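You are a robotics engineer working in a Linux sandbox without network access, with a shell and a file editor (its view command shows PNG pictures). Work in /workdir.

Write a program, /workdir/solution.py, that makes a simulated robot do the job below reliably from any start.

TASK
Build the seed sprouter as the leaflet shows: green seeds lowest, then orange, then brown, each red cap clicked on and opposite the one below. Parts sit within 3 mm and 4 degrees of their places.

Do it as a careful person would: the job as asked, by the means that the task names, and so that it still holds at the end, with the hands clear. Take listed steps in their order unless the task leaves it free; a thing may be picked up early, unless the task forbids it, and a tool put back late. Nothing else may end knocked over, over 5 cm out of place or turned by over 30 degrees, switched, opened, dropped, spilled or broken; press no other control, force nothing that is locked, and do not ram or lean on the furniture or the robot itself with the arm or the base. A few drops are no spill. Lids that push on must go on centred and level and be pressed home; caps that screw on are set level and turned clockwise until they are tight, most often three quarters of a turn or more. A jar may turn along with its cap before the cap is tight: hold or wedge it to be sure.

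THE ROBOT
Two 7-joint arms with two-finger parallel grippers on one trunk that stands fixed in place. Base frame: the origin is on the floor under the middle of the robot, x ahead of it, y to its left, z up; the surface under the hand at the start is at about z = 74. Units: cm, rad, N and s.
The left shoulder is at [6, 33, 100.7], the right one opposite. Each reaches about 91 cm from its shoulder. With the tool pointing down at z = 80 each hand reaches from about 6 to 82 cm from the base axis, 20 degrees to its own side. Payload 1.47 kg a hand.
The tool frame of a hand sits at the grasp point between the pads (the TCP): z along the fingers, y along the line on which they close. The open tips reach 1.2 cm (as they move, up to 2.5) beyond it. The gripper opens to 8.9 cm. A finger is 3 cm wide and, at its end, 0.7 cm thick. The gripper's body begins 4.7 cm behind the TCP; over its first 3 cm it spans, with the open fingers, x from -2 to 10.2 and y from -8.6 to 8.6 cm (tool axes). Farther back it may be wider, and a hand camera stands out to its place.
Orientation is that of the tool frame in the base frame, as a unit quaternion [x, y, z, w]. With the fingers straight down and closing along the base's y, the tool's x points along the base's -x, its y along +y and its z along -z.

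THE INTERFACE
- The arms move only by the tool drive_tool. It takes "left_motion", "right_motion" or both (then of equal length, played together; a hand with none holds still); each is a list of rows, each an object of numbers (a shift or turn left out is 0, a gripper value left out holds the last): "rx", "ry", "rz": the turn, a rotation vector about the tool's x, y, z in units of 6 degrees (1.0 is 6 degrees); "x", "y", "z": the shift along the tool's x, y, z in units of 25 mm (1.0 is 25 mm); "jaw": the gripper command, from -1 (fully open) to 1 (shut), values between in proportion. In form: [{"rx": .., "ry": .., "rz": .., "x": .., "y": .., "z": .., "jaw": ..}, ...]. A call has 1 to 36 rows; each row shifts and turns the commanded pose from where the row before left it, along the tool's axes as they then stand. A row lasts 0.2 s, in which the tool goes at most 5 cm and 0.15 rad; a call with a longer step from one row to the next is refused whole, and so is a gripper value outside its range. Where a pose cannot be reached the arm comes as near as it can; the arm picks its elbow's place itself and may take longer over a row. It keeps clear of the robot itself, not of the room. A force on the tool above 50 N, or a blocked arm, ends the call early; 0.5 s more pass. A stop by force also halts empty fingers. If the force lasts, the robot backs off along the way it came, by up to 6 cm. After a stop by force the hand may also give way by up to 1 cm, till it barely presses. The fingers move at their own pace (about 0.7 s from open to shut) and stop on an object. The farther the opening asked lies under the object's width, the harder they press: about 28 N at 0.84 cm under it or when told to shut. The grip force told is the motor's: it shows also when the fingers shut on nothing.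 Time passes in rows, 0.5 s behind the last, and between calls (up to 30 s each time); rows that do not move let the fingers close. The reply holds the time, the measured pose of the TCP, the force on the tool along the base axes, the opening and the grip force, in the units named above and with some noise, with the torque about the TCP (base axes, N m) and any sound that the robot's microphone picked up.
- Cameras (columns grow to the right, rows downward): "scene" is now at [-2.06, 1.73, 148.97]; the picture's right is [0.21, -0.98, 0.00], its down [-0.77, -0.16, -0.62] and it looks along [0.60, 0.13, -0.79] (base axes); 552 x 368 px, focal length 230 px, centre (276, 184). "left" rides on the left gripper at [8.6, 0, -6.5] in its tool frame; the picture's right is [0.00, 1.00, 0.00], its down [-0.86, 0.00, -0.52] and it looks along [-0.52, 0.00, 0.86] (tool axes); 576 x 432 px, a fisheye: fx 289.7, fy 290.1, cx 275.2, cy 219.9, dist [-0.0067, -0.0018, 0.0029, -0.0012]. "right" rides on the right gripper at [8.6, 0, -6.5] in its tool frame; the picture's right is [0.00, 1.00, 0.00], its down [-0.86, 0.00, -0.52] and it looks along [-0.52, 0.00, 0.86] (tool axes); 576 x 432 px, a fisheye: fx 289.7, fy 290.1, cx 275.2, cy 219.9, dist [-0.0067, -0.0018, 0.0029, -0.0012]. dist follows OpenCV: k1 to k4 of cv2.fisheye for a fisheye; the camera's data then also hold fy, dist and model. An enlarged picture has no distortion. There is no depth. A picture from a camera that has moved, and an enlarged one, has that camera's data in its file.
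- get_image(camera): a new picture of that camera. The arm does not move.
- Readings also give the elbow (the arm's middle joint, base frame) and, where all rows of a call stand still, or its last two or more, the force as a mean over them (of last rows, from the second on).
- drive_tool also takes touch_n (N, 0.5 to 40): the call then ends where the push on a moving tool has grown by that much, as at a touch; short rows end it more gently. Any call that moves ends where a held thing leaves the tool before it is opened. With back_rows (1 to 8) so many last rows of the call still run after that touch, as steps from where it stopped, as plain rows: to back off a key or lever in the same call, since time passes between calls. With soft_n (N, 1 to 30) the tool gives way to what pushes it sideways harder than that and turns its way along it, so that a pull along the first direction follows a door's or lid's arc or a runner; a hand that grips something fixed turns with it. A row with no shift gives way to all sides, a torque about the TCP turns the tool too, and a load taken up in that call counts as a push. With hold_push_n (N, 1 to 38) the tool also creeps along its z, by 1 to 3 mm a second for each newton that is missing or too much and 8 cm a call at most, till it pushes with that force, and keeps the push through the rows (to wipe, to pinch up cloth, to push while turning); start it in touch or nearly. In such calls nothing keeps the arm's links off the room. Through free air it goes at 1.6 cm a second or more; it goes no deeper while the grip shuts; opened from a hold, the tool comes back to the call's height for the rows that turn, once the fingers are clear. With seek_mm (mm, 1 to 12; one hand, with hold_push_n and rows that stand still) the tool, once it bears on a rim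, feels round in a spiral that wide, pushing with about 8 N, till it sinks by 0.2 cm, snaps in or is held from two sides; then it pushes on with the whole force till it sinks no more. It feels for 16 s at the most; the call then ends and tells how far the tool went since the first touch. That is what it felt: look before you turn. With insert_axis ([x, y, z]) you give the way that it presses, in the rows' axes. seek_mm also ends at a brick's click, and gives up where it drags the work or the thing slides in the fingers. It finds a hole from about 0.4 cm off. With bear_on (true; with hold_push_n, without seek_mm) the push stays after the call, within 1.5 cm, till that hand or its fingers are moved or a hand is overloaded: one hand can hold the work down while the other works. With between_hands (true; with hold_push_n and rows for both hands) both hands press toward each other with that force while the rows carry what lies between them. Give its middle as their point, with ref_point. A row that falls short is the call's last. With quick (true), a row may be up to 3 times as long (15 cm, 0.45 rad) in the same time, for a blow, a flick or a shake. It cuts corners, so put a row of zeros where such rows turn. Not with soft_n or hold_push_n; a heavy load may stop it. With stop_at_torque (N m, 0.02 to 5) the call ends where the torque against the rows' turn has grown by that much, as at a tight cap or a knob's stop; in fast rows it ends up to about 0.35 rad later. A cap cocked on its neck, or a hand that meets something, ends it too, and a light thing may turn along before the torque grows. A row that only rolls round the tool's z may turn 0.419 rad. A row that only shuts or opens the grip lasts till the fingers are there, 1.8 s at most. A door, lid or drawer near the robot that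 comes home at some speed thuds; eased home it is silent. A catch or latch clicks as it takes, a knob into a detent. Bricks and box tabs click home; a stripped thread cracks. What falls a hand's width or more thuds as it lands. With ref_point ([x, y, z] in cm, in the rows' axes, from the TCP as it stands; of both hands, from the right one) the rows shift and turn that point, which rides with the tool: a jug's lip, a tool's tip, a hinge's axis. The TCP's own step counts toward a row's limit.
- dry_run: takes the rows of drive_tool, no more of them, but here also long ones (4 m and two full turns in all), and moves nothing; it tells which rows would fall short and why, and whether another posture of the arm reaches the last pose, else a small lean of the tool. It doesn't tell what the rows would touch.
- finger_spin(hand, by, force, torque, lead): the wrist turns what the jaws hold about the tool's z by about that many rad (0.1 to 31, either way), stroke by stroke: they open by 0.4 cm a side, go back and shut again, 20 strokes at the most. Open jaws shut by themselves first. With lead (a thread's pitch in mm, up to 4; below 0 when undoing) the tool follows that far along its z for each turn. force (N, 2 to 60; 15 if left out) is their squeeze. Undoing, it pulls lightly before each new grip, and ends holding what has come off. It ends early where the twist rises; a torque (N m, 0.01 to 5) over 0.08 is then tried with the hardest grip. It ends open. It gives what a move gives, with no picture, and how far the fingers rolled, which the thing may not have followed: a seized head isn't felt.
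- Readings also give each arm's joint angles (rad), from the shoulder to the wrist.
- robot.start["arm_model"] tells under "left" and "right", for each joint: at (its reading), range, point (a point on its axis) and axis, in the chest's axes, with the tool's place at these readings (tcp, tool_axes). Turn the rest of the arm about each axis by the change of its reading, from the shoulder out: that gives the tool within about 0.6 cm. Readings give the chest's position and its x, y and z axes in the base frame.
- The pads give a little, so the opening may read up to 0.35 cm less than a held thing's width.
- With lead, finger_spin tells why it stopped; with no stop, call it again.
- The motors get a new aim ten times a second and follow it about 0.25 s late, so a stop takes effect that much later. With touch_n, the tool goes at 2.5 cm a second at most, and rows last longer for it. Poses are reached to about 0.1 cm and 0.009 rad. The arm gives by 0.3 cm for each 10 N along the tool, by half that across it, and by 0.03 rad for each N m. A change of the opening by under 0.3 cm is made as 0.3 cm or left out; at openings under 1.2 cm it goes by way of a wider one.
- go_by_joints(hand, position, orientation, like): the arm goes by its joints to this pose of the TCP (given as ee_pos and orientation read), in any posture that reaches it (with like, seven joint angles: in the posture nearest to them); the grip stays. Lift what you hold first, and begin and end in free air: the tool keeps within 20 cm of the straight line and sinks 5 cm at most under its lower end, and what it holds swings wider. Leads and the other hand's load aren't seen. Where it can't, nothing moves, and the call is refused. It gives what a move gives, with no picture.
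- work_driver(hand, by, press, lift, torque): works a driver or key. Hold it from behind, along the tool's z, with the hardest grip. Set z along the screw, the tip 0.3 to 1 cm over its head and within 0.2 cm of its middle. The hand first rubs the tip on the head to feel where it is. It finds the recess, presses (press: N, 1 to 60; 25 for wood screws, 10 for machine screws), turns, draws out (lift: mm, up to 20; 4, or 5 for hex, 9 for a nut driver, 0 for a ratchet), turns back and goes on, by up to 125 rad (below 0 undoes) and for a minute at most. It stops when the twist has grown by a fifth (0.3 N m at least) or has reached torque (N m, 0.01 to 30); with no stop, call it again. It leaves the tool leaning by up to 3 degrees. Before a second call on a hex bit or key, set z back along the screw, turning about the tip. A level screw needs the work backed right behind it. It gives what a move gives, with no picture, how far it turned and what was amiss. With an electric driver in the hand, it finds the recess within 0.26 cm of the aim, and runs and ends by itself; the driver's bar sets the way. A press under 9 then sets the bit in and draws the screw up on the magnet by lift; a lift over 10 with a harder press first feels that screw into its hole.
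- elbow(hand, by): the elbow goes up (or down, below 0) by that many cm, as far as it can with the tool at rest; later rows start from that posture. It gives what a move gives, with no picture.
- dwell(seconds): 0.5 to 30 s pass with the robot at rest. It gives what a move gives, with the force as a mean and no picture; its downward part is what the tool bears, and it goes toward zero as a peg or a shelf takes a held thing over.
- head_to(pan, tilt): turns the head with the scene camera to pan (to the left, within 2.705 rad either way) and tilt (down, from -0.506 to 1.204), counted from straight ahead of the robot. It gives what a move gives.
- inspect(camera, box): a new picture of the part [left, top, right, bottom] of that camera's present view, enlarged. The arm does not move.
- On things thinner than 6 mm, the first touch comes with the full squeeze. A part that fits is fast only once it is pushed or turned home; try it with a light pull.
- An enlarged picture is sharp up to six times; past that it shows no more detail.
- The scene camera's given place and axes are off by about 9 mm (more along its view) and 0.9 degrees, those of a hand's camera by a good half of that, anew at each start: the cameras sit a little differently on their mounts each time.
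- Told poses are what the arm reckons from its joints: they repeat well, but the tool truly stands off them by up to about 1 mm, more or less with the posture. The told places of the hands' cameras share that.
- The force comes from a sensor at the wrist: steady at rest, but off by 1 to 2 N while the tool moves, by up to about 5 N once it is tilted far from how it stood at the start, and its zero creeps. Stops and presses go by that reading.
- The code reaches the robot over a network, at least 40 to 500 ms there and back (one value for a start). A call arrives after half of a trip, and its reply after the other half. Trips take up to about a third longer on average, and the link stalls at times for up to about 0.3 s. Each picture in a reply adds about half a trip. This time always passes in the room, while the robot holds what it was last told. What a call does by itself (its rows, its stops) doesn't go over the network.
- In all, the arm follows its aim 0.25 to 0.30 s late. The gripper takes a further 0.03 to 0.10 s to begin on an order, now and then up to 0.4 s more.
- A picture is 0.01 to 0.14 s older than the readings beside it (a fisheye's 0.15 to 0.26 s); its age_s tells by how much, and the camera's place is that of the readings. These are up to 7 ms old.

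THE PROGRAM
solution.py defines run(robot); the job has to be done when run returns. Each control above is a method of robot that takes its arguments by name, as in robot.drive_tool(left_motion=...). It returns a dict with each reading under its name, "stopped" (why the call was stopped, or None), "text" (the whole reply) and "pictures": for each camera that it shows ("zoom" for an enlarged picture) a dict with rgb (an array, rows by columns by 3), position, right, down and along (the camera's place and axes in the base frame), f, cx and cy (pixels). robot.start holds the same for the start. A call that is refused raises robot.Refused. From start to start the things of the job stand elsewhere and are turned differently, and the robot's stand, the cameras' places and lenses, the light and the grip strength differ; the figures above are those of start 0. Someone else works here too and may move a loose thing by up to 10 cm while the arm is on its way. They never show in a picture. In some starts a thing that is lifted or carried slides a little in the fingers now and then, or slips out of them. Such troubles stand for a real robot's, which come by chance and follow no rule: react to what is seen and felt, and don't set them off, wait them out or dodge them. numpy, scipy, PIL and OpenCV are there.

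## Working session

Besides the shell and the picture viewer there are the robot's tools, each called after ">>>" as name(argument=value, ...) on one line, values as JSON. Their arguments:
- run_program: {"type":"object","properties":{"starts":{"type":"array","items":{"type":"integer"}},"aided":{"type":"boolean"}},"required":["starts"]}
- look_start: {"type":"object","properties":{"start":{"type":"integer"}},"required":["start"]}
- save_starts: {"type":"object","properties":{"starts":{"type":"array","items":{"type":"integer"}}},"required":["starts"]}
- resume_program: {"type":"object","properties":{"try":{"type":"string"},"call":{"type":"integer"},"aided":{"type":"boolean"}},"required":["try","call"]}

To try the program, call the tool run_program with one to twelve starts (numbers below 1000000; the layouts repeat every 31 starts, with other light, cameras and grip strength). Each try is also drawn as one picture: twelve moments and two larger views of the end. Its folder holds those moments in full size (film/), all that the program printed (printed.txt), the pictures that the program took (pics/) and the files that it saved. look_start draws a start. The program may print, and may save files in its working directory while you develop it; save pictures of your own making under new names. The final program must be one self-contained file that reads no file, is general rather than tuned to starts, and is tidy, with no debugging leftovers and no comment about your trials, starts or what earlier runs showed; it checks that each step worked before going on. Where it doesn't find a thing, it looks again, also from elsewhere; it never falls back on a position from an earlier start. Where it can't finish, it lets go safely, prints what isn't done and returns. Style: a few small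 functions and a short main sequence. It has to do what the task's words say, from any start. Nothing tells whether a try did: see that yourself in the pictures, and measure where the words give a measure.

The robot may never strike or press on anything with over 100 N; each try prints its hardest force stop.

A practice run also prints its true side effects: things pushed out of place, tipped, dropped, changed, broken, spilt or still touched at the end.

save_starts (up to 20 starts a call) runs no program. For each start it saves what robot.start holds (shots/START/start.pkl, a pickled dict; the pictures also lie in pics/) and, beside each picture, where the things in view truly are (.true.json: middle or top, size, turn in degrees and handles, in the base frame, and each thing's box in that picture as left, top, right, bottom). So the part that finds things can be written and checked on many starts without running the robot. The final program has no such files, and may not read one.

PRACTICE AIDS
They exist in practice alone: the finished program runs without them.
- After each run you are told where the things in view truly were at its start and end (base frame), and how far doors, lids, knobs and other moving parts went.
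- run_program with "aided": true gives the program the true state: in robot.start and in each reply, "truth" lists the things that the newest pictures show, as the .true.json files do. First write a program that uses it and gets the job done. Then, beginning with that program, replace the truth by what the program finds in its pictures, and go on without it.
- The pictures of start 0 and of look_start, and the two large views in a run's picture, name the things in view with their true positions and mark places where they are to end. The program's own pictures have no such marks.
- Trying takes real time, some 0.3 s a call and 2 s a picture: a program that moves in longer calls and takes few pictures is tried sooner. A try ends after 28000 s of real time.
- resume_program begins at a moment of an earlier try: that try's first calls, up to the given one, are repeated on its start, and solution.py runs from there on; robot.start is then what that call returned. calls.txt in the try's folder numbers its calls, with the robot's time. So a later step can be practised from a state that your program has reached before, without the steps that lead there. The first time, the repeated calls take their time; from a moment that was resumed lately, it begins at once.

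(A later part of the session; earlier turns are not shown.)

>>> run_program(starts=[0,2,3,4,5,6,7,8,11,14], aided=true)

```text
start 0: the program ran to its end; ended at 67 s after 44 calls; force stops 0; side effects: none; picture: runs/009_start0/film.png
truly, at the start (base frame, cm): drip bowl middle [64.2, 18.5, 76.2], turned -92.0 degrees; sprouting tier middle [50.3, 51.8, 77.1], turned -83.0 degrees; bean seed grid middle [46.8, 1.7, 76.1], turned 28.0 degrees; sprouting tier middle [49.0, 35.1, 77.1], turned 124.0 degrees; lentil seed grid middle [66.2, -0.4, 76.1], turned 163.0 degrees; sprouting tier middle [64.4, 52.0, 77.1], turned 3.0 degrees; radish seed grid middle [74.4, -14.8, 76.1], turned 87.0 degrees; sprouter lid middle [67.5, 38.4, 76.4], turned -83.0 degrees; siphon cap middle [48.2, -10.8, 75.7], turned 66.0 degrees; siphon cap middle [41.0, -16.6, 74.9], turned -98.0 degrees; siphon cap middle [60.9, -10.1, 75.7], turned 48.0 degrees; seed board middle [61.0, -6.5, 74.4], turned -90.0 degrees; tier board middle [58.9, 45.1, 74.4], turned -83.0 degrees
truly, at the end (base frame, cm): drip bowl middle [64.2, 18.5, 76.2], turned -92.0 degrees; sprouting tier middle [50.3, 51.8, 77.1], turned -83.0 degrees; bean seed grid middle [46.8, 1.7, 76.1], turned 28.0 degrees; sprouting tier middle [49.0, 35.1, 77.1], turned 124.0 degrees; lentil seed grid middle [66.2, -0.4, 76.1], turned 163.0 degrees; sprouting tier middle [64.4, 52.0, 77.1], turned 3.0 degrees; radish seed grid middle [74.4, -14.8, 76.1], turned 87.0 degrees; sprouter lid middle [67.5, 38.4, 76.4], turned -83.0 degrees; siphon cap middle [48.2, -10.8, 75.7], turned 66.0 degrees; siphon cap middle [41.0, -16.6, 74.9], turned -98.0 degrees; siphon cap middle [60.9, -10.1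, 75.7], turned 48.0 degrees; seed board middle [61.0, -6.5, 74.4], turned -90.0 degrees; tier board middle [58.9, 45.1, 74.4], turned -83.0 degrees; sprouter leaflet middle [88.0, 16.7, 87.3], turned -91.0 degrees
A True [ 51.  50.  98. 135.  25.   0.] [0.04 0.   0.02] 0.05 [0.162, -0.063, -0.667, 2.115, 0.452, 1.002, -1.529]
B True [ 54.  19.  98. 105.  25.  -0.] [ 0.17 -0.03 -0.04] 0.04 [0.447, -0.038, -0.304, 2.114, 0.482, 0.939, -1.421]
C True [35. 24. 98. 60. 25.  0.] [-0.02  0.07 -0.04] 0.5 [0.473, -0.503, -0.405, 2.45, 0.216, 1.337, -2.039]
drip bowl True [ 62.  25.  90. 105.  15.   0.] [0.04 0.01 0.02] 0.07 [0.428, 0.372, -0.417, 1.817, 0.496, 0.96, -1.552]
bean seed grid True [47.  8. 89. 90. 15.  0.] [-0.05 -0.05  0.  ] 0.05 [0.695, 0.052, -0.229, 2.26, 0.361, 0.742, -1.36]
sprouting tier True [ 59.  55.  91. 150.  15.   0.] [ 0.09  0.06 -0.23] 0.03 [0.148, 0.389, -0.7, 1.855, 0.604, 0.932, -1.375]
sprouter lid True [ 63.  43.  89. 135.  15.   0.] [ 0.01 -0.03  0.04] 0.03 [0.295, 0.403, -0.609, 1.843, 0.583, 0.909, -1.4]
D True [ 57. -12.  98. -90.  25.   0.] [-0.03 -0.02  0.12] 0.07 [1.072, 0.286, -0.942, 1.815, 0.724, 1.187, -1.705]
E True [ 41. -23.  98. -75.  25.   0.] [ 0.   -0.07  0.01] 0.23 [0.995, -0.485, -0.85, 2.347, 0.086, 1.154, -1.66]
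lentil seed grid True [  63.   -6.   91. -120.   15.    0.] [-0.02  0.11 -0.03] 0.07 [1.042, 0.579, -0.808, 1.648, 0.716, 0.972, -1.07]
radish seed grid True [  69.  -18.   91. -150.   15.    0.] [-0.02 -0.04  0.03] 0.08 [0.925, 0.658, -0.92, 1.621, 0.766, 0.946, -0.761]
cap True [ 48. -17.  87. -90.  15.   0.] [-0.02  0.07  0.04] 0.11 [1.147, 0.042, -0.887, 2.318, 0.407, 0.773, -1.593]
cap True [ 43. -23.  87. -75.  15.   0.] [ 0.01 -0.06  0.01] 0.43 [1.094, -0.239, -0.944, 2.494, 0.094, 0.813, -1.731]
cap True [  59.  -16.   87. -105.   15.    0.] [ 0.02  0.11 -0.13] 0.03 [1.019, 0.482, -0.894, 1.913, 0.773, 0.948, -1.583]

start 2: the program ran to its end; ended at 67 s after 44 calls; force stops 0; side effects: none; picture: runs/009_start2/film.png
truly, at the start (base frame, cm): drip bowl middle [63.9, 17.9, 76.2], turned 89.0 degrees; sprouting tier middle [47.9, 50.4, 77.1], turned -84.0 degrees; bean seed grid middle [53.3, 1.2, 76.1], turned -90.0 degrees; sprouting tier middle [49.5, 35.1, 77.1], turned -84.0 degrees; lentil seed grid middle [67.3, -0.7, 76.1], turned -4.0 degrees; sprouting tier middle [63.2, 52.1, 77.1], turned -84.0 degrees; radish seed grid middle [68.3, -17.4, 76.1], turned 75.0 degrees; sprouter lid middle [64.8, 36.7, 76.4], turned -84.0 degrees; siphon cap middle [56.9, -13.5, 75.7], turned -163.0 degrees; siphon cap middle [54.1, -24.8, 74.9], turned -76.0 degrees; siphon cap middle [56.5, -17.7, 75.7], turned -40.0 degrees; seed board middle [61.0, -6.5, 74.4], turned -90.0 degrees; tier board middle [56.4, 43.6, 74.4], turned -84.0 degrees
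truly, at the end (base frame, cm): drip bowl middle [63.9, 17.9, 76.2], turned 89.0 degrees; sprouting tier middle [47.9, 50.4, 77.1], turned -84.0 degrees; bean seed grid middle [53.3, 1.2, 76.1], turned -90.0 degrees; sprouting tier middle [49.5, 35.1, 77.1], turned -84.0 degrees; lentil seed grid middle [67.3, -0.7, 76.1], turned -4.0 degrees; sprouting tier middle [63.2, 52.1, 77.1], turned -84.0 degrees; radish seed grid middle [68.3, -17.4, 76.1], turned 75.0 degrees; sprouter lid middle [64.8, 36.7, 76.4], turned -84.0 degrees; siphon cap middle [56.9, -13.5, 75.7], turned -163.0 degrees; siphon cap middle [54.1, -24.8, 74.9], turned -76.0 degrees; siphon cap middle [56.5, -17.7, 75.7], turned -40.0 degrees; seed board middle [61.0, -6.5, 74.4], turned -90.0 degrees; tier board middle [56.4, 43.6, 74.4], turned -84.0 degrees
A True [ 51.  50.  98. 135.  25.   0.] [0.03 0.04 0.05] 0.05 [0.159, -0.066, -0.663, 2.119, 0.456, 0.997, -1.529]
B True [ 54.  19.  98. 105.  25.  -0.] [ 0.01 -0.08 -0.04] 0.04 [0.443, -0.04, -0.302, 2.114, 0.483, 0.946, -1.435]
C True [35. 24. 98. 60. 25.  0.] [-0.03 -0.04 -0.04] 0.5 [0.478, -0.503, -0.408, 2.45, 0.218, 1.335, -2.032]
drip bowl True [ 62.  24.  90. 105.  15.   0.] [0.03 0.03 0.11] 0.06 [0.44, 0.361, -0.414, 1.831, 0.482, 0.948, -1.529]
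bean seed grid True [53.  8. 89. 90. 15.  0.] [-0.02  0.07  0.01] 0.04 [0.641, 0.243, -0.246, 2.016, 0.417, 0.826, -1.442]
sprouting tier True [ 57.  55.  91. 150.  15.   0.] [ 0.06 -0.01  0.12] 0.03 [0.148, 0.344, -0.696, 1.897, 0.564, 0.92, -1.363]
sprouter lid True [ 60.  41.  89. 135.  15.   0.] [-0.03  0.02 -0.06] 0.03 [0.346, 0.297, -0.613, 1.984, 0.534, 0.841, -1.365]
D True [ 57. -12.  98. -90.  25.   0.] [-0.05  0.01  0.08] 0.07 [0.934, 0.244, -0.777, 1.82, 0.668, 1.155, -1.672]
E True [ 41. -23.  98. -75.  25.   0.] [-0.02 -0.06 -0.09] 0.23 [0.869, -0.428, -0.749, 2.347, 0.166, 1.161, -1.735]
lentil seed grid True [  63.   -5.   91. -135.   15.    0.] [ 0.07 -0.04 -0.05] 0.04 [0.97, 0.503, -0.648, 1.7, 0.529, 0.843, -0.684]
radish seed grid True [  63.  -21.   91. -150.   15.    0.] [-0.03 -0.09 -0.01] 0.0 [0.916, 0.349, -0.791, 1.941, 0.496, 0.756, -0.667]
cap True [  52.  -18.   87. -135.   15.    0.] [-0.02  0.04  0.01] 0.05 [1.035, 0.066, -0.754, 2.344, 0.335, 0.538, -0.766]
cap True [  51.  -31.   87. -120.   15.    0.] [ 0.08 -0.04  0.06] 0.11 [0.843, -0.014, -0.864, 2.377, 0.351, 0.677, -1.337]
cap True [  53.  -23.   87. -120.   15.    0.] [-0.04 -0.   -0.01] 0.04 [0.984, 0.11, -0.855, 2.285, 0.469, 0.675, -1.264]

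start 3: the program ran to its end; ended at 73 s after 44 calls; force stops 0; side effects: none; picture: runs/009_start3/film.png
truly, at the start (base frame, cm): drip bowl middle [57.5, 27.2, 76.2], turned 75.0 degrees; sprouting tier middle [55.7, 59.2, 77.1], turned -87.0 degrees; bean seed grid middle [58.3, 11.2, 76.1], turned -90.0 degrees; sprouting tier middle [51.7, 45.3, 77.1], turned 178.0 degrees; lentil seed grid middle [73.7, 11.2, 76.1], turned -90.0 degrees; sprouting tier middle [74.5, 61.9, 77.1], turned 157.0 degrees; radish seed grid middle [77.7, -8.4, 76.1], turned -77.0 degrees; sprouter lid middle [71.9, 44.7, 76.4], turned -87.0 degrees; siphon cap middle [55.3, -3.4, 75.7], turned 41.0 degrees; siphon cap middle [55.3, -9.6, 75.7], turned 68.0 degrees; siphon cap middle [61.3, -4.2, 76.0], turned -90.0 degrees
truly, at the end (base frame, cm): drip bowl middle [57.5, 27.2, 76.2], turned 75.0 degrees; sprouting tier middle [55.7, 59.2, 77.1], turned -87.0 degrees; bean seed grid middle [58.3, 11.2, 76.1], turned -90.0 degrees; sprouting tier middle [51.7, 45.3, 77.1], turned 178.0 degrees; lentil seed grid middle [73.7, 11.2, 76.1], turned -90.0 degrees; sprouting tier middle [74.5, 61.9, 77.1], turned 157.0 degrees; radish seed grid middle [77.7, -8.4, 76.1], turned -77.0 degrees; sprouter lid middle [71.9, 44.7, 76.4], turned -87.0 degrees; siphon cap middle [55.3, -3.4, 75.7], turned 41.0 degrees; siphon cap middle [55.3, -9.6, 75.7], turned 68.0 degrees; siphon cap middle [61.3, -4.2, 76.0], turned -90.0 degrees; seed board middle [66.0, 3.5, 74.4], turned -90.0 degrees; tier board middle [63.8, 52.0, 74.4], turned -87.0 degrees
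truly, parts that move: light switch rocker turns from -7 (shut) to 7 (open) degrees: -7 at the start, -7 to -7 on the way, -7 at the end
A True [ 51.  50.  98. 135.  25.   0.] [ 0.04  0.04 -0.05] 0.05 [1.028, -0.48, -1.393, 2.133, -0.089, 0.925, -1.126]
B True [ 54.  19.  98. 105.  25.  -0.] [ 0.12 -0.03  0.06] 0.04 [1.616, -0.314, -1.381, 2.136, 0.098, 0.855, -1.147]
C True [35. 24. 98. 60. 25.  0.] [-0.    0.05 -0.07] 0.5 [1.173, -0.867, -0.935, 2.447, -0.232, 1.342, -1.576]
drip bowl True [ 54.  33.  90. 120.  15.   0.] [ 0.02 -0.02  0.03] 0.04 [1.676, -0.286, -1.716, 2.236, -0.072, 0.738, -1.063]
bean seed grid True [ 57.  18.  89. 105.  15.   0.] [ 0.01 -0.09  0.05] 0.03 [2.288, -0.463, -1.983, 2.065, -0.276, 0.766, -0.883]
sprouting tier True [  68.   60.   91. -165.   15.    0.] [ 0.02  0.05 -0.13] 0.26 [2.328, -0.644, -2.623, 1.478, -0.349, 0.853, 0.033]
sprouter lid True [ 65.  45.  89. 180.  15.   0.] [-0.02 -0.03 -0.03] 0.0 [2.337, -0.433, -2.482, 1.874, -0.325, 0.677, 0.005]
D True [ 57. -12.  98. -90.  25.   0.] [ 0.13 -0.08 -0.24] 0.07 [0.476, 0.192, -0.262, 1.831, 0.538, 1.089, -1.588]
E True [ 41. -23.  98. -75.  25.   0.] [ 0.02 -0.1   0.03] 0.23 [0.38, -0.323, -0.319, 2.337, 0.354, 1.21, -1.895]
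lentil seed grid True [  68.    8.   91. -150.   15.    0.] [-0.19  0.1  -0.19] 1.55 [0.719, 0.86, -0.234, 1.025, 0.194, 1.014, -0.021]
radish seed grid True [  71.  -10.   91. -165.   15.    0.] [ 0.04 -0.02  0.1 ] 0.43 [0.569, 0.642, -0.309, 1.401, 0.211, 0.866, -0.04]
cap True [  50.   -7.   87. -150.   15.    0.] [-0.07  0.12 -0.01] 0.02 [0.84, 0.108, -0.291, 2.292, 0.042, 0.483, 0.002]
cap True [  50.  -13.   87. -150.   15.    0.] [ 0.06 -0.03  0.03] 0.08 [0.761, 0.021, -0.333, 2.396, 0.061, 0.466, -0.145]
cap True [  56.   -8.   87. -150.   15.    0.] [-0.02  0.1  -0.01] 0.0 [0.745, 0.255, -0.281, 2.101, 0.171, 0.541, -0.18]

start 4: the program ran to its end; ended at 60 s after 44 calls; force stops 0; side effects: none; picture: runs/009_start4/film.png
truly, at the start (base frame, cm): drip bowl middle [64.3, 12.4, 76.2], turned 174.0 degrees; sprouting tier middle [51.9, 44.8, 77.1], turned -89.0 degrees; bean seed grid middle [49.1, -3.8, 76.1], turned 135.0 degrees; sprouting tier middle [52.3, 29.4, 77.1], turned -89.0 degrees; lentil seed grid middle [68.7, -3.8, 76.1], turned -90.0 degrees; sprouting tier middle [68.7, 47.2, 77.1], turned -21.0 degrees; radish seed grid middle [68.1, -16.8, 76.1], turned -173.0 degrees; sprouter lid middle [67.7, 29.8, 76.4], turned -89.0 degrees; siphon cap middle [47.6, -14.9, 75.7], turned 169.0 degrees; siphon cap middle [44.2, -23.9, 74.9], turned -93.0 degrees; siphon cap middle [56.3, -19.2, 76.0], turned -90.0 degrees; seed board middle [61.0, -11.5, 74.4], turned -90.0 degrees
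truly, at the end (base frame, cm): drip bowl middle [64.3, 12.4, 76.2], turned 174.0 degrees; sprouting tier middle [51.9, 44.8, 77.1], turned -89.0 degrees; bean seed grid middle [49.1, -3.8, 76.1], turned 135.0 degrees; sprouting tier middle [52.3, 29.4, 77.1], turned -89.0 degrees; lentil seed grid middle [68.7, -3.8, 76.1], turned -90.0 degrees; sprouting tier middle [68.7, 47.2, 77.1], turned -21.0 degrees; radish seed grid middle [68.1, -16.8, 76.1], turned -173.0 degrees; sprouter lid middle [67.7, 29.8, 76.4], turned -89.0 degrees; siphon cap middle [47.6, -14.9, 75.7], turned 169.0 degrees; siphon cap middle [44.2, -23.9, 74.9], turned -93.0 degrees; siphon cap middle [56.3, -19.2, 76.0], turned -90.0 degrees; seed board middle [61.0, -11.5, 74.4], turned -90.0 degrees; tier board middle [59.8, 37.3, 74.4], turned -89.0 degrees
A True [ 51.  50.  98. 135.  25.   0.] [ 0.05  0.06 -0.03] 0.05 [0.468, -0.087, -0.963, 2.119, 0.421, 0.988, -1.506]
B True [ 54.  19.  98. 105.  25.  -0.] [ 0.08 -0.13  0.01] 0.04 [0.775, -0.045, -0.625, 2.114, 0.459, 0.937, -1.407]
C True [35. 24. 98. 60. 25.  0.] [ 0.03  0.07 -0.14] 0.5 [0.737, -0.579, -0.627, 2.456, 0.091, 1.311, -1.909]
drip bowl True [ 63.  19.  90. 105.  15.   0.] [ 0.    0.01 -0.01] 0.06 [0.757, 0.456, -0.688, 1.778, 0.641, 0.993, -1.527]
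bean seed grid True [49.  3. 89. 90. 15.  0.] [0.   0.01 0.11] 0.03 [1.119, 0.23, -0.607, 2.073, 0.503, 0.803, -1.375]
sprouting tier True [ 63.  51.  91. 150.  15.   0.] [ 0.24 -0.11 -0.06] 0.03 [0.374, 0.529, -0.88, 1.756, 0.752, 0.997, -1.346]
sprouter lid True [ 63.  34.  89. 135.  15.   0.] [ 0.02  0.03 -0.01] 0.01 [0.67, 0.433, -0.85, 1.899, 0.691, 0.894, -1.318]
D True [ 57. -12.  98. -90.  25.   0.] [ 0.07 -0.05 -0.02] 0.07 [1.031, 0.278, -0.897, 1.815, 0.712, 1.176, -1.696]
E True [ 41. -23.  98. -75.  25.   0.] [ 0.04 -0.03 -0.03] 0.23 [0.984, -0.475, -0.843, 2.346, 0.101, 1.155, -1.672]
lentil seed grid True [  64.   -8.   91. -135.   15.    0.] [-0.02  0.02  0.01] 0.05 [1.019, 0.553, -0.789, 1.688, 0.646, 0.892, -0.805]
radish seed grid True [  62.  -20.   91. -150.   15.    0.] [-0.03 -0.04 -0.04] 0.0 [1.061, 0.408, -0.949, 1.934, 0.599, 0.792, -0.724]
cap True [ 48. -22.  87. -90.  15.   0.] [0.08 0.12 0.02] 0.16 [1.033, -0.026, -0.857, 2.367, 0.335, 0.773, -1.634]
cap True [ 44. -31.  87. -90.  15.   0.] [-0.08 -0.05 -0.01] 0.42 [0.927, -0.255, -0.976, 2.501, 0.073, 0.798, -1.653]
cap True [  55.  -26.   87. -105.   15.    0.] [ 0.   -0.01 -0.06] 0.06 [0.984, 0.25, -0.958, 2.161, 0.621, 0.857, -1.681]

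start 5: the program ran to its end; ended at 67 s after 44 calls; force stops 0; side effects: none; picture: runs/009_start5/film.png
truly, at the start (base frame, cm): drip bowl middle [62.5, 28.0, 76.2], turned -90.0 degrees; sprouting tier middle [54.1, 60.3, 77.1], turned -85.0 degrees; bean seed grid middle [58.5, 12.8, 76.1], turned -90.0 degrees; sprouting tier middle [52.8, 44.0, 77.1], turned 129.0 degrees; lentil seed grid middle [73.9, 12.8, 76.1], turned -90.0 degrees; sprouting tier middle [71.4, 64.4, 77.1], turned 39.0 degrees; radish seed grid middle [78.8, -7.4, 76.1], turned -23.0 degrees; sprouter lid middle [70.9, 46.5, 76.4], turned -85.0 degrees; siphon cap middle [56.5, 4.2, 75.7], turned -158.0 degrees; siphon cap middle [49.2, -5.6, 74.9], turned -166.0 degrees; siphon cap middle [67.3, -0.4, 75.7], turned -4.0 degrees; seed board middle [66.2, 5.1, 74.4], turned -90.0 degrees; tier board middle [62.5, 53.4, 74.4], turned -85.0 degrees
truly, at the end (base frame, cm): drip bowl middle [62.5, 28.0, 76.2], turned -90.0 degrees; sprouting tier middle [54.1, 60.3, 77.1], turned -85.0 degrees; bean seed grid middle [58.5, 12.8, 76.1], turned -90.0 degrees; sprouting tier middle [52.8, 44.0, 77.1], turned 129.0 degrees; lentil seed grid middle [73.9, 12.8, 76.1], turned -90.0 degrees; sprouting tier middle [71.4, 64.4, 77.1], turned 39.0 degrees; radish seed grid middle [78.8, -7.4, 76.1], turned -23.0 degrees; sprouter lid middle [70.9, 46.5, 76.4], turned -85.0 degrees; siphon cap middle [56.5, 4.2, 75.7], turned -158.0 degrees; siphon cap middle [49.2, -5.6, 74.9], turned -166.0 degrees; siphon cap middle [67.3, -0.4, 75.7], turned -4.0 degrees; seed board middle [66.2, 5.1, 74.4], turned -90.0 degrees; sprouter leaflet middle [93.0, 28.0, 87.3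], turned -90.0 degrees; tier board middle [62.5, 53.4, 74.4], turned -85.0 degrees
A True [ 51.  50.  98. 135.  25.   0.] [-0.04  0.03 -0.02] 0.05 [0.939, -0.33, -1.353, 2.138, 0.11, 0.922, -1.274]
B True [ 54.  19.  98. 105.  25.  -0.] [-0.   -0.1  -0.01] 0.04 [1.332, -0.11, -1.157, 2.126, 0.372, 0.904, -1.351]
C True [35. 24. 98. 60. 25.  0.] [0.02 0.07 0.11] 0.5 [1.054, -0.757, -0.862, 2.447, -0.117, 1.325, -1.689]
drip bowl True [ 59.  34.  90. 120.  15.   0.] [0.08 0.05 0.04] 0.04 [2.086, -0.375, -2.105, 2.033, -0.122, 0.792, -1.035]
bean seed grid True [ 57.  19.  89. 105.  15.   0.] [-0.02 -0.04 -0.05] 0.04 [2.297, -0.421, -2.033, 2.07, -0.204, 0.763, -0.969]
sprouting tier True [  65.   63.   91. -165.   15.    0.] [-0.06  0.02 -0.01] 0.14 [2.265, -0.569, -2.649, 1.585, -0.281, 0.803, -0.054]
sprouter lid True [ 64.  46.  89. 180.  15.   0.] [ 0.01 -0.02  0.02] 0.0 [2.325, -0.403, -2.517, 1.902, -0.264, 0.661, -0.066]
D True [ 57. -12.  98. -90.  25.   0.] [ 0.08 -0.09  0.05] 0.07 [0.374, 0.18, -0.148, 1.836, 0.515, 1.077, -1.574]
E True [ 41. -23.  98. -75.  25.   0.] [ 0.    0.04 -0.02] 0.23 [0.278, -0.311, -0.223, 2.335, 0.386, 1.22, -1.923]
lentil seed grid True [  68.    9.   91. -150.   15.    0.] [-0.   -0.05 -0.14] 1.93 [0.665, 0.929, -0.124, 0.892, 0.091, 1.07, 0.044]
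radish seed grid True [  72.   -9.   91. -165.   15.    0.] [-0.05 -0.02 -0.04] 0.63 [0.508, 0.686, -0.227, 1.319, 0.159, 0.892, 0.005]
cap True [  51.    1.   87. -150.   15.    0.] [0.08 0.03 0.01] 0.0 [0.796, 0.262, -0.145, 2.082, 0.002, 0.541, 0.138]
cap True [ 43.  -4.  87. 165.  15.   0.] [ 0.02  0.04 -0.1 ] 0.06 [1.004, 0.047, -0.265, 2.323, -0.347, 0.656, 1.267]
cap True [ 61.  -0.  87. 180.  15.   0.] [ 0.02  0.04 -0.03] 0.05 [0.777, 0.517, -0.237, 1.7, -0.037, 0.724, 0.607]

start 6: the program ran to its end; ended at 78 s after 44 calls; force stops 0; side effects: none; picture: runs/009_start6/film.png
truly, at the start (base frame, cm): drip bowl middle [57.4, 23.7, 76.2], turned -178.0 degrees; sprouting tier middle [53.3, 55.2, 77.1], turned -90.0 degrees; bean seed grid middle [52.7, 9.4, 76.1], turned 84.0 degrees; sprouting tier middle [53.3, 39.8, 77.1], turned -90.0 degrees; lentil seed grid middle [68.7, 6.2, 76.1], turned -90.0 degrees; sprouting tier middle [71.2, 56.9, 77.1], turned -55.0 degrees; radish seed grid middle [65.7, -8.7, 76.1], turned 171.0 degrees; sprouter lid middle [68.7, 39.8, 76.4], turned -90.0 degrees; siphon cap middle [43.3, -3.3, 74.9], turned 151.0 degrees; siphon cap middle [49.3, -9.3, 75.7], turned -175.0 degrees; siphon cap middle [56.3, -9.2, 76.0], turned -90.0 degrees; seed board middle [61.0, -1.5, 74.4], turned -90.0 degrees
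truly, at the end (base frame, cm): drip bowl middle [57.4, 23.7, 76.2], turned -178.0 degrees; sprouting tier middle [53.3, 55.2, 77.1], turned -90.0 degrees; bean seed grid middle [52.7, 9.4, 76.1], turned 84.0 degrees; sprouting tier middle [53.3, 39.8, 77.1], turned -90.0 degrees; lentil seed grid middle [68.7, 6.2, 76.1], turned -90.0 degrees; sprouting tier middle [71.2, 56.9, 77.1], turned -55.0 degrees; radish seed grid middle [65.7, -8.7, 76.1], turned 171.0 degrees; sprouter lid middle [68.7, 39.8, 76.4], turned -90.0 degrees; siphon cap middle [43.3, -3.3, 74.9], turned 151.0 degrees; siphon cap middle [49.3, -9.3, 75.7], turned -175.0 degrees; siphon cap middle [56.3, -9.2, 76.0], turned -90.0 degrees; seed board middle [61.0, -1.5, 74.4], turned -90.0 degrees; tier board middle [61.0, 47.5, 74.4], turned -90.0 degrees
A True [ 51.  50.  98. 135.  25.   0.] [0.01 0.02 0.03] 0.05 [0.97, -0.391, -1.363, 2.142, 0.028, 0.913, -1.213]
B True [ 54.  19.  98. 105.  25.  -0.] [-0.01 -0.09  0.01] 0.04 [1.494, -0.176, -1.299, 2.131, 0.29, 0.885, -1.292]
C True [35. 24. 98. 60. 25.  0.] [0.05 0.05 0.03] 0.5 [1.108, -0.803, -0.895, 2.447, -0.169, 1.33, -1.637]
drip bowl True [ 56.  30.  90. 105.  15.   0.] [ 0.   -0.09 -0.05] 0.08 [1.976, -0.333, -1.944, 2.117, -0.075, 0.834, -1.262]
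bean seed grid True [53. 16. 89. 90. 15.  0.] [ 0.02  0.08 -0.01] 0.07 [2.229, -0.377, -1.908, 2.147, -0.143, 0.787, -1.19]
sprouting tier True [ 65.  57.  91. 180.  15.   0.] [-0.09  0.    0.13] 0.05 [2.21, -0.504, -2.532, 1.709, -0.253, 0.778, -0.258]
sprouter lid True [ 62.  42.  89. 165.  15.   0.] [ 0.01 -0.06 -0.07] 0.0 [2.217, -0.36, -2.346, 2.007, -0.237, 0.649, -0.281]
D True [ 57. -12.  98. -90.  25.   0.] [-0.04  0.12  0.07] 0.07 [0.29, 0.182, -0.054, 1.834, 0.499, 1.077, -1.571]
E True [ 41. -23.  98. -75.  25.   0.] [-0.09  0.11 -0.05] 0.23 [0.19, -0.309, -0.143, 2.337, 0.408, 1.229, -1.937]
lentil seed grid True [  64.    2.   91. -135.   15.    0.] [-0.02 -0.07 -0.03] 0.26 [0.518, 0.564, -0.002, 1.494, 0.094, 0.836, -0.321]
radish seed grid True [  60.  -12.   91. -150.   15.    0.] [ 0.02  0.   -0.04] 0.0 [0.44, 0.248, -0.084, 1.972, 0.105, 0.663, -0.234]
cap True [ 43. -10.  87. -90.  15.   0.] [-0.01 -0.04 -0.09] 0.15 [0.394, -0.038, 0.08, 2.414, 0.374, 0.677, -1.381]
cap True [ 49. -16.  87. -90.  15.   0.] [ 0.03 -0.04 -0.04] 0.08 [0.297, 0.068, -0.01, 2.274, 0.368, 0.757, -1.55]
cap True [  55.  -16.   87. -105.   15.    0.] [-0.01  0.04  0.03] 0.03 [0.304, 0.187, -0.028, 2.135, 0.353, 0.717, -1.29]

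start 7: the program ran to its end; ended at 60 s after 44 calls; force stops 0; side effects: none; picture: runs/009_start7/film.png
truly, at the start (base frame, cm): drip bowl middle [63.8, 18.5, 76.2], turned -7.0 degrees; sprouting tier middle [53.3, 50.2, 77.1], turned -90.0 degrees; bean seed grid middle [51.1, 2.0, 76.1], turned -145.0 degrees; sprouting tier middle [46.6, 34.2, 77.1], turned 53.0 degrees; lentil seed grid middle [68.7, 1.2, 76.1], turned -90.0 degrees; sprouting tier middle [68.7, 50.2, 77.1], turned -90.0 degrees; radish seed grid middle [68.7, -14.2, 76.1], turned -90.0 degrees; sprouter lid middle [65.2, 35.9, 76.4], turned 82.0 degrees; siphon cap middle [57.5, -9.9, 75.7], turned 74.0 degrees; siphon cap middle [43.2, -23.9, 74.9], turned -152.0 degrees; siphon cap middle [56.3, -14.2, 76.0], turned -90.0 degrees; tier board middle [61.0, 42.5, 74.4], turned -90.0 degrees; seed board middle [61.0, -6.5, 74.4], turned -90.0 degrees
truly, at the end (base frame, cm): drip bowl middle [63.8, 18.5, 76.2], turned -7.0 degrees; sprouting tier middle [53.3, 50.2, 77.1], turned -90.0 degrees; bean seed grid middle [51.1, 2.0, 76.1], turned -145.0 degrees; sprouting tier middle [46.6, 34.2, 77.1], turned 53.0 degrees; lentil seed grid middle [68.7, 1.2, 76.1], turned -90.0 degrees; sprouting tier middle [68.7, 50.2, 77.1], turned -90.0 degrees; radish seed grid middle [68.7, -14.2, 76.1], turned -90.0 degrees; sprouter lid middle [65.2, 35.9, 76.4], turned 82.0 degrees; siphon cap middle [57.5, -9.9, 75.7], turned 74.0 degrees; siphon cap middle [43.2, -23.9, 74.9], turned -152.0 degrees; siphon cap middle [56.3, -14.2, 76.0], turned -90.0 degrees; seed board middle [61.0, -6.5, 74.4], turned -90.0 degrees; tier board middle [61.0, 42.5, 74.4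], turned -90.0 degrees
truly, parts that move: light switch rocker turns from -7 (shut) to 7 (open) degrees: -7 at the start, -7 to -7 on the way, -7 at the end
A True [ 51.  50.  98. 135.  25.   0.] [-0.   -0.04  0.04] 0.05 [0.677, -0.145, -1.148, 2.129, 0.346, 0.96, -1.449]
B True [ 54.  19.  98. 105.  25.  -0.] [ 0.03 -0.03  0.06] 0.04 [0.908, -0.054, -0.759, 2.115, 0.457, 0.935, -1.41]
C True [35. 24. 98. 60. 25.  0.] [0.04 0.12 0.02] 0.5 [0.878, -0.637, -0.735, 2.447, 0.01, 1.318, -1.827]
drip bowl True [ 62.  25.  90. 105.  15.   0.] [0.01 0.04 0.05] 0.07 [0.824, 0.489, -0.897, 1.813, 0.738, 1.065, -1.702]
bean seed grid True [51.  9. 89. 90. 15.  0.] [ 0.06 -0.08 -0.08] 0.04 [1.218, 0.25, -0.84, 2.094, 0.576, 0.85, -1.539]
sprouting tier True [ 63.  54.  91. 150.  15.   0.] [ 0.12 -0.04  0.08] 0.05 [0.377, 0.635, -1.0, 1.679, 0.859, 1.105, -1.426]
sprouter lid True [ 61.  41.  89. 135.  15.   0.] [ 0.01 -0.01 -0.07] 0.02 [0.728, 0.461, -1.051, 1.953, 0.789, 0.955, -1.504]
D True [ 57. -12.  98. -90.  25.   0.] [ 0.09 -0.05  0.02] 0.07 [0.667, 0.201, -0.471, 1.829, 0.586, 1.107, -1.627]
E True [ 41. -23.  98. -75.  25.   0.] [-0.02  0.01  0.06] 0.23 [0.637, -0.361, -0.543, 2.339, 0.264, 1.185, -1.806]
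lentil seed grid True [  64.   -3.   91. -135.   15.    0.] [-0.12  0.16 -0.06] 0.11 [0.803, 0.524, -0.435, 1.607, 0.414, 0.841, -0.588]
radish seed grid True [  63.  -18.   91. -150.   15.    0.] [ 0.05 -0.04  0.06] 0.0 [0.742, 0.328, -0.541, 1.904, 0.361, 0.726, -0.525]
cap True [  53.  -15.   87. -135.   15.    0.] [-0.04  0.06 -0.01] 0.02 [0.815, 0.112, -0.466, 2.283, 0.3, 0.539, -0.661]
cap True [ 45. -30.  87. -75.  15.   0.] [ 0.05 -0.   -0.03] 0.41 [0.579, -0.087, -0.625, 2.405, 0.258, 0.902, -2.044]
cap True [  55.  -21.   87. -105.   15.    0.] [-0.04  0.04  0.05] 0.04 [0.768, 0.19, -0.616, 2.161, 0.515, 0.778, -1.506]

start 8: the program ran to its end; ended at 68 s after 44 calls; force stops 0; side effects: none; picture: runs/009_start8/film.png
truly, at the start (base frame, cm): drip bowl middle [57.5, 18.0, 76.2], turned -90.0 degrees; sprouting tier middle [53.3, 50.2, 77.1], turned -90.0 degrees; bean seed grid middle [47.6, 2.9, 76.1], turned 128.0 degrees; sprouting tier middle [53.1, 32.0, 77.1], turned 94.0 degrees; lentil seed grid middle [69.9, -1.5, 76.1], turned -91.0 degrees; sprouting tier middle [69.3, 53.6, 77.1], turned 106.0 degrees; radish seed grid middle [72.7, -18.3, 76.1], turned 127.0 degrees; sprouter lid middle [68.7, 34.8, 76.4], turned -90.0 degrees; siphon cap middle [52.5, -12.3, 75.7], turned 171.0 degrees; siphon cap middle [46.6, -20.7, 75.7], turned -161.0 degrees; siphon cap middle [60.3, -12.6, 75.7], turned 113.0 degrees; seed board middle [61.0, -6.5, 74.4], turned -90.0 degrees
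truly, at the end (base frame, cm): drip bowl middle [57.5, 18.0, 76.2], turned -90.0 degrees; sprouting tier middle [53.3, 50.2, 77.1], turned -90.0 degrees; bean seed grid middle [47.6, 2.9, 76.1], turned 128.0 degrees; sprouting tier middle [53.1, 32.0, 77.1], turned 94.0 degrees; lentil seed grid middle [69.9, -1.5, 76.1], turned -91.0 degrees; sprouting tier middle [69.3, 53.6, 77.1], turned 106.0 degrees; radish seed grid middle [72.7, -18.3, 76.1], turned 127.0 degrees; sprouter lid middle [68.7, 34.8, 76.4], turned -90.0 degrees; siphon cap middle [52.5, -12.3, 75.7], turned 171.0 degrees; siphon cap middle [46.6, -20.7, 75.7], turned -161.0 degrees; siphon cap middle [60.3, -12.6, 75.7], turned 113.0 degrees; seed board middle [61.0, -6.5, 74.4], turned -90.0 degrees; tier board middle [61.0, 42.5, 74.4], turned -90.0 degrees; sprouter leaflet middle [88.1, 12.7, 87.3], turned -89.0 degrees
A True [ 51.  50.  98. 135.  25.   0.] [-0.07 -0.05 -0.02] 0.05 [0.195, -0.073, -0.696, 2.126, 0.443, 0.99, -1.522]
B True [ 54.  19.  98. 105.  25.  -0.] [ 0.17 -0.02  0.14] 0.04 [0.476, -0.038, -0.337, 2.108, 0.485, 0.948, -1.431]
C True [35. 24. 98. 60. 25.  0.] [-0.02  0.04 -0.01] 0.5 [0.513, -0.513, -0.442, 2.452, 0.201, 1.332, -2.018]
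drip bowl True [ 56.  24.  90. 105.  15.   0.] [-0.07 -0.04 -0.08] 0.05 [0.492, 0.152, -0.421, 2.108, 0.417, 0.852, -1.499]
bean seed grid True [48. 10. 89. 90. 15.  0.] [-0.02 -0.    0.04] 0.05 [0.661, 0.059, -0.232, 2.246, 0.37, 0.761, -1.398]
sprouting tier True [ 63.  55.  91. 165.  15.   0.] [ 0.21  0.02 -0.04] 0.03 [0.115, 0.476, -0.632, 1.73, 0.578, 0.897, -1.044]
sprouter lid True [ 63.  38.  89. 150.  15.   0.] [-0.01 -0.06  0.01] 0.0 [0.393, 0.328, -0.565, 1.953, 0.485, 0.752, -0.981]
D True [ 57. -12.  98. -90.  25.   0.] [-0.05 -0.    0.14] 0.07 [2.318, -0.4, -1.929, 1.862, 0.044, 0.979, -1.262]
E True [ 41. -23.  98. -75.  25.   0.] [-0.04  0.01  0.02] 0.23 [1.155, -0.592, -0.972, 2.347, -0.042, 1.152, -1.538]
lentil seed grid True [  65.   -6.   91. -135.   15.    0.] [ 0.01  0.1  -0.01] 0.11 [1.136, 0.735, -0.997, 1.56, 0.855, 1.028, -0.862]
radish seed grid True [  67.  -22.   91. -150.   15.    0.] [-0.01 -0.09 -0.03] 0.02 [1.025, 0.67, -1.087, 1.721, 0.867, 0.977, -0.883]
cap True [  51.  -19.   87. -105.   15.    0.] [-0.04  0.01  0.04] 0.06 [1.422, 0.162, -1.21, 2.283, 0.576, 0.759, -1.499]
cap True [ 47. -27.  87. -90.  15.   0.] [ 0.1  -0.02  0.06] 0.25 [1.319, -0.232, -1.276, 2.423, 0.049, 0.775, -1.559]
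cap True [  59.  -19.   87. -105.   15.    0.] [-0.02 -0.04 -0.1 ] 0.04 [2.435, -0.461, -2.173, 2.012, -0.211, 0.745, -0.972]

start 11: the program ran to its end; ended at 57 s after 44 calls; force stops 0; side effects: none; picture: runs/009_start11/film.png
truly, at the start (base frame, cm): drip bowl middle [54.5, 27.0, 76.2], turned -7.0 degrees; sprouting tier middle [48.8, 58.5, 77.1], turned -90.0 degrees; bean seed grid middle [53.3, 11.2, 76.1], turned -90.0 degrees; sprouting tier middle [48.8, 43.1, 77.1], turned -90.0 degrees; lentil seed grid middle [70.5, 11.8, 76.1], turned -98.0 degrees; sprouting tier middle [64.9, 60.6, 77.1], turned 5.0 degrees; radish seed grid middle [72.1, -4.6, 76.1], turned 0.0 degrees; sprouter lid middle [64.2, 43.2, 76.4], turned -90.0 degrees; siphon cap middle [42.1, 8.9, 74.9], turned 144.0 degrees; siphon cap middle [44.4, -6.3, 74.9], turned -89.0 degrees; siphon cap middle [56.3, -4.2, 76.0], turned -90.0 degrees; tier board middle [56.5, 50.9, 74.4], turned -90.0 degrees; seed board middle [61.0, 3.5, 74.4], turned -90.0 degrees
truly, at the end (base frame, cm): drip bowl middle [54.5, 27.0, 76.2], turned -7.0 degrees; sprouting tier middle [48.8, 58.5, 77.1], turned -90.0 degrees; bean seed grid middle [53.3, 11.2, 76.1], turned -90.0 degrees; sprouting tier middle [48.8, 43.1, 77.1], turned -90.0 degrees; lentil seed grid middle [70.5, 11.8, 76.1], turned -98.0 degrees; sprouting tier middle [64.9, 60.6, 77.1], turned 5.0 degrees; radish seed grid middle [72.1, -4.6, 76.1], turned 0.0 degrees; siphon cap middle [42.1, 8.9, 74.9], turned 144.0 degrees; siphon cap middle [44.4, -6.3, 74.9], turned -89.0 degrees; siphon cap middle [56.3, -4.2, 76.0], turned -90.0 degrees; seed board middle [61.0, 3.5, 74.4], turned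 -90.0 degrees
A True [  54.   41.   98. -105.   25.    0.] [-5.02 -4.82  3.88] 0.06 [2.339, -1.667, -0.716, 1.773, -1.464, 2.646, -3.06]
B True [  51.   10.   98. -135.   25.    0.] [-2.8  25.73  3.92] 0.08 [2.356, -1.681, -0.698, 1.777, -1.478, 2.665, -3.061]
C True [  31.   15.   98. -105.   25.    0.] [ 0.04 -0.02  0.04] 0.53 [2.822, -1.639, -0.864, 2.189, -1.058, 2.597, -2.915]
drip bowl True [  51.   21.   90. -120.   15.    0.] [-16.88  -5.04   7.04] 0.1 [2.841, -1.794, -0.803, 2.196, -1.23, 2.723, -3.058]
bean seed grid True [  48.    8.   89. -150.   15.    0.] [-13.27   8.32   8.15] 0.05 [2.841, -1.794, -0.803, 2.196, -1.23, 2.723, -3.058]
sprouting tier True [  62.   55.   91. -120.   15.    0.] [-27.2  -38.61   6.06] 0.02 [2.84, -1.798, -0.803, 2.197, -1.236, 2.724, -3.063]
sprouter lid True [  61.   37.   89. -120.   15.    0.] [-26.5  -21.21   7.47] 0.03 [2.84, -1.798, -0.803, 2.197, -1.236, 2.724, -3.063]
D True [ 57. -12.  98. -90.  25.   0.] [-0.01  0.1   0.08] 0.07 [0.339, 0.18, -0.108, 1.834, 0.506, 1.079, -1.571]
E True [ 41. -23.  98. -75.  25.   0.] [-0.03 -0.04 -0.09] 0.23 [0.241, -0.307, -0.192, 2.334, 0.393, 1.225, -1.934]
lentil seed grid True [  66.    7.   91. -135.   15.    0.] [ 0.09 -0.11  0.  ] 0.95 [0.614, 0.75, -0.063, 1.189, 0.119, 0.956, -0.265]
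radish seed grid True [  66.   -8.   91. -150.   15.    0.] [ 0.05  0.04 -0.04] 0.11 [0.499, 0.489, -0.138, 1.621, 0.145, 0.777, -0.23]
cap True [  39.    3.   87. -120.   15.    0.] [-0.06  0.06  0.01] 0.05 [0.716, 0.045, 0.108, 2.363, 0.108, 0.48, -0.312]
cap True [ 44. -13.  87. -90.  15.   0.] [ 0.   -0.05 -0.07] 0.16 [0.494, -0.04, -0.103, 2.407, 0.379, 0.714, -1.457]
cap True [  55.  -11.   87. -105.   15.    0.] [0.02 0.06 0.06] 0.02 [0.564, 0.236, -0.201, 2.079, 0.405, 0.712, -1.236]

start 14: the program ran to its end; ended at 60 s after 44 calls; force stops 0; side effects: none; picture: runs/009_start14/film.png
truly, at the start (base frame, cm): drip bowl middle [58.7, 8.4, 76.2], turned -15.0 degrees; sprouting tier middle [47.5, 41.5, 77.1], turned -81.0 degrees; bean seed grid middle [51.6, -6.8, 76.1], turned 92.0 degrees; sprouting tier middle [46.8, 24.5, 77.1], turned 11.0 degrees; lentil seed grid middle [68.7, -8.8, 76.1], turned -90.0 degrees; sprouting tier middle [67.3, 44.2, 77.1], turned -101.0 degrees; radish seed grid middle [68.6, -27.3, 76.1], turned -73.0 degrees; sprouter lid middle [65.0, 28.6, 76.4], turned -81.0 degrees; siphon cap middle [56.3, -17.4, 75.7], turned -30.0 degrees; siphon cap middle [43.6, -35.2, 74.9], turned -114.0 degrees; siphon cap middle [56.3, -24.2, 76.0], turned -90.0 degrees; tier board middle [56.3, 35.1, 74.4], turned -81.0 degrees; seed board middle [61.0, -16.5, 74.4], turned -90.0 degrees
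truly, at the end (base frame, cm): drip bowl middle [58.7, 8.4, 76.2], turned -15.0 degrees; sprouting tier middle [47.5, 41.5, 77.1], turned -81.0 degrees; bean seed grid middle [51.6, -6.8, 76.1], turned 92.0 degrees; sprouting tier middle [46.8, 24.5, 77.1], turned 11.0 degrees; lentil seed grid middle [68.7, -8.8, 76.1], turned -90.0 degrees; sprouting tier middle [67.3, 44.2, 77.1], turned -101.0 degrees; radish seed grid middle [68.6, -27.3, 76.1], turned -73.0 degrees; sprouter lid middle [65.0, 28.6, 76.4], turned -81.0 degrees; siphon cap middle [56.3, -17.4, 75.7], turned -30.0 degrees; siphon cap middle [43.6, -35.2, 74.9], turned -114.0 degrees; siphon cap middle [56.3, -24.2, 76.0], turned -90.0 degrees; seed board middle [61.0, -16.5, 74.4], turned -90.0 degrees; tier board middle [56.3, 35.1, 74.4], turned -81.0 degrees
truly, parts that move: light switch rocker turns from -7 (shut) to 7 (open) degrees: -7 at the start, -7 to -7 on the way, -7 at the end
A True [ 51.  50.  98. 135.  25.   0.] [0.03 0.03 0.03] 0.05 [-0.061, -0.056, -0.449, 2.117, 0.471, 1.005, -1.539]
B True [ 54.  19.  98. 105.  25.  -0.] [-0.05 -0.06  0.03] 0.04 [0.244, -0.044, -0.103, 2.119, 0.494, 0.942, -1.442]
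C True [35. 24. 98. 60. 25.  0.] [-0.04 -0.01  0.02] 0.5 [0.237, -0.466, -0.204, 2.442, 0.307, 1.368, -2.122]
drip bowl True [ 57.  15.  90. 105.  15.   0.] [ 0.07 -0.1   0.07] 0.03 [0.316, 0.222, -0.045, 2.009, 0.332, 0.801, -1.26]
bean seed grid True [52. -0. 89. 90. 15.  0.] [ 0.01 -0.   -0.04] 0.03 [0.473, 0.304, 0.098, 1.937, 0.274, 0.778, -1.185]
sprouting tier True [ 62.  48.  91. 150.  15.   0.] [0.16 0.03 0.04] 0.01 [0.024, 0.312, -0.368, 1.885, 0.414, 0.833, -1.107]
sprouter lid True [ 60.  33.  89. 135.  15.   0.] [ 0.06 -0.05  0.06] 0.01 [0.164, 0.222, -0.239, 2.04, 0.375, 0.747, -1.108]
D True [ 57. -12.  98. -90.  25.   0.] [ 0.07 -0.06 -0.21] 0.07 [1.059, 0.291, -0.929, 1.813, 0.719, 1.182, -1.702]
E True [ 41. -23.  98. -75.  25.   0.] [-0.01 -0.   -0.  ] 0.23 [0.981, -0.482, -0.841, 2.351, 0.098, 1.152, -1.665]
lentil seed grid True [  65.  -15.   91. -120.   15.    0.] [-0.03  0.08 -0.16] 0.07 [0.922, 0.592, -0.852, 1.648, 0.756, 1.028, -1.241]
radish seed grid True [  64.  -32.   91. -135.   15.    0.] [-0.04 -0.01  0.07] 0.01 [0.819, 0.489, -1.002, 1.841, 0.759, 0.981, -1.3]
cap True [  53.  -23.   87. -120.   15.    0.] [-0.05 -0.    0.02] 0.04 [1.227, 0.148, -1.094, 2.285, 0.531, 0.695, -1.293]
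cap True [ 44. -42.  87. -90.  15.   0.] [ 0.01  0.01 -0.06] 0.45 [0.977, -0.297, -1.304, 2.412, -0.047, 0.894, -1.848]
cap True [  55.  -31.   87. -105.   15.    0.] [ 0.04 -0.09 -0.04] 0.08 [1.984, -0.332, -1.983, 2.187, -0.072, 0.757, -1.279]
```

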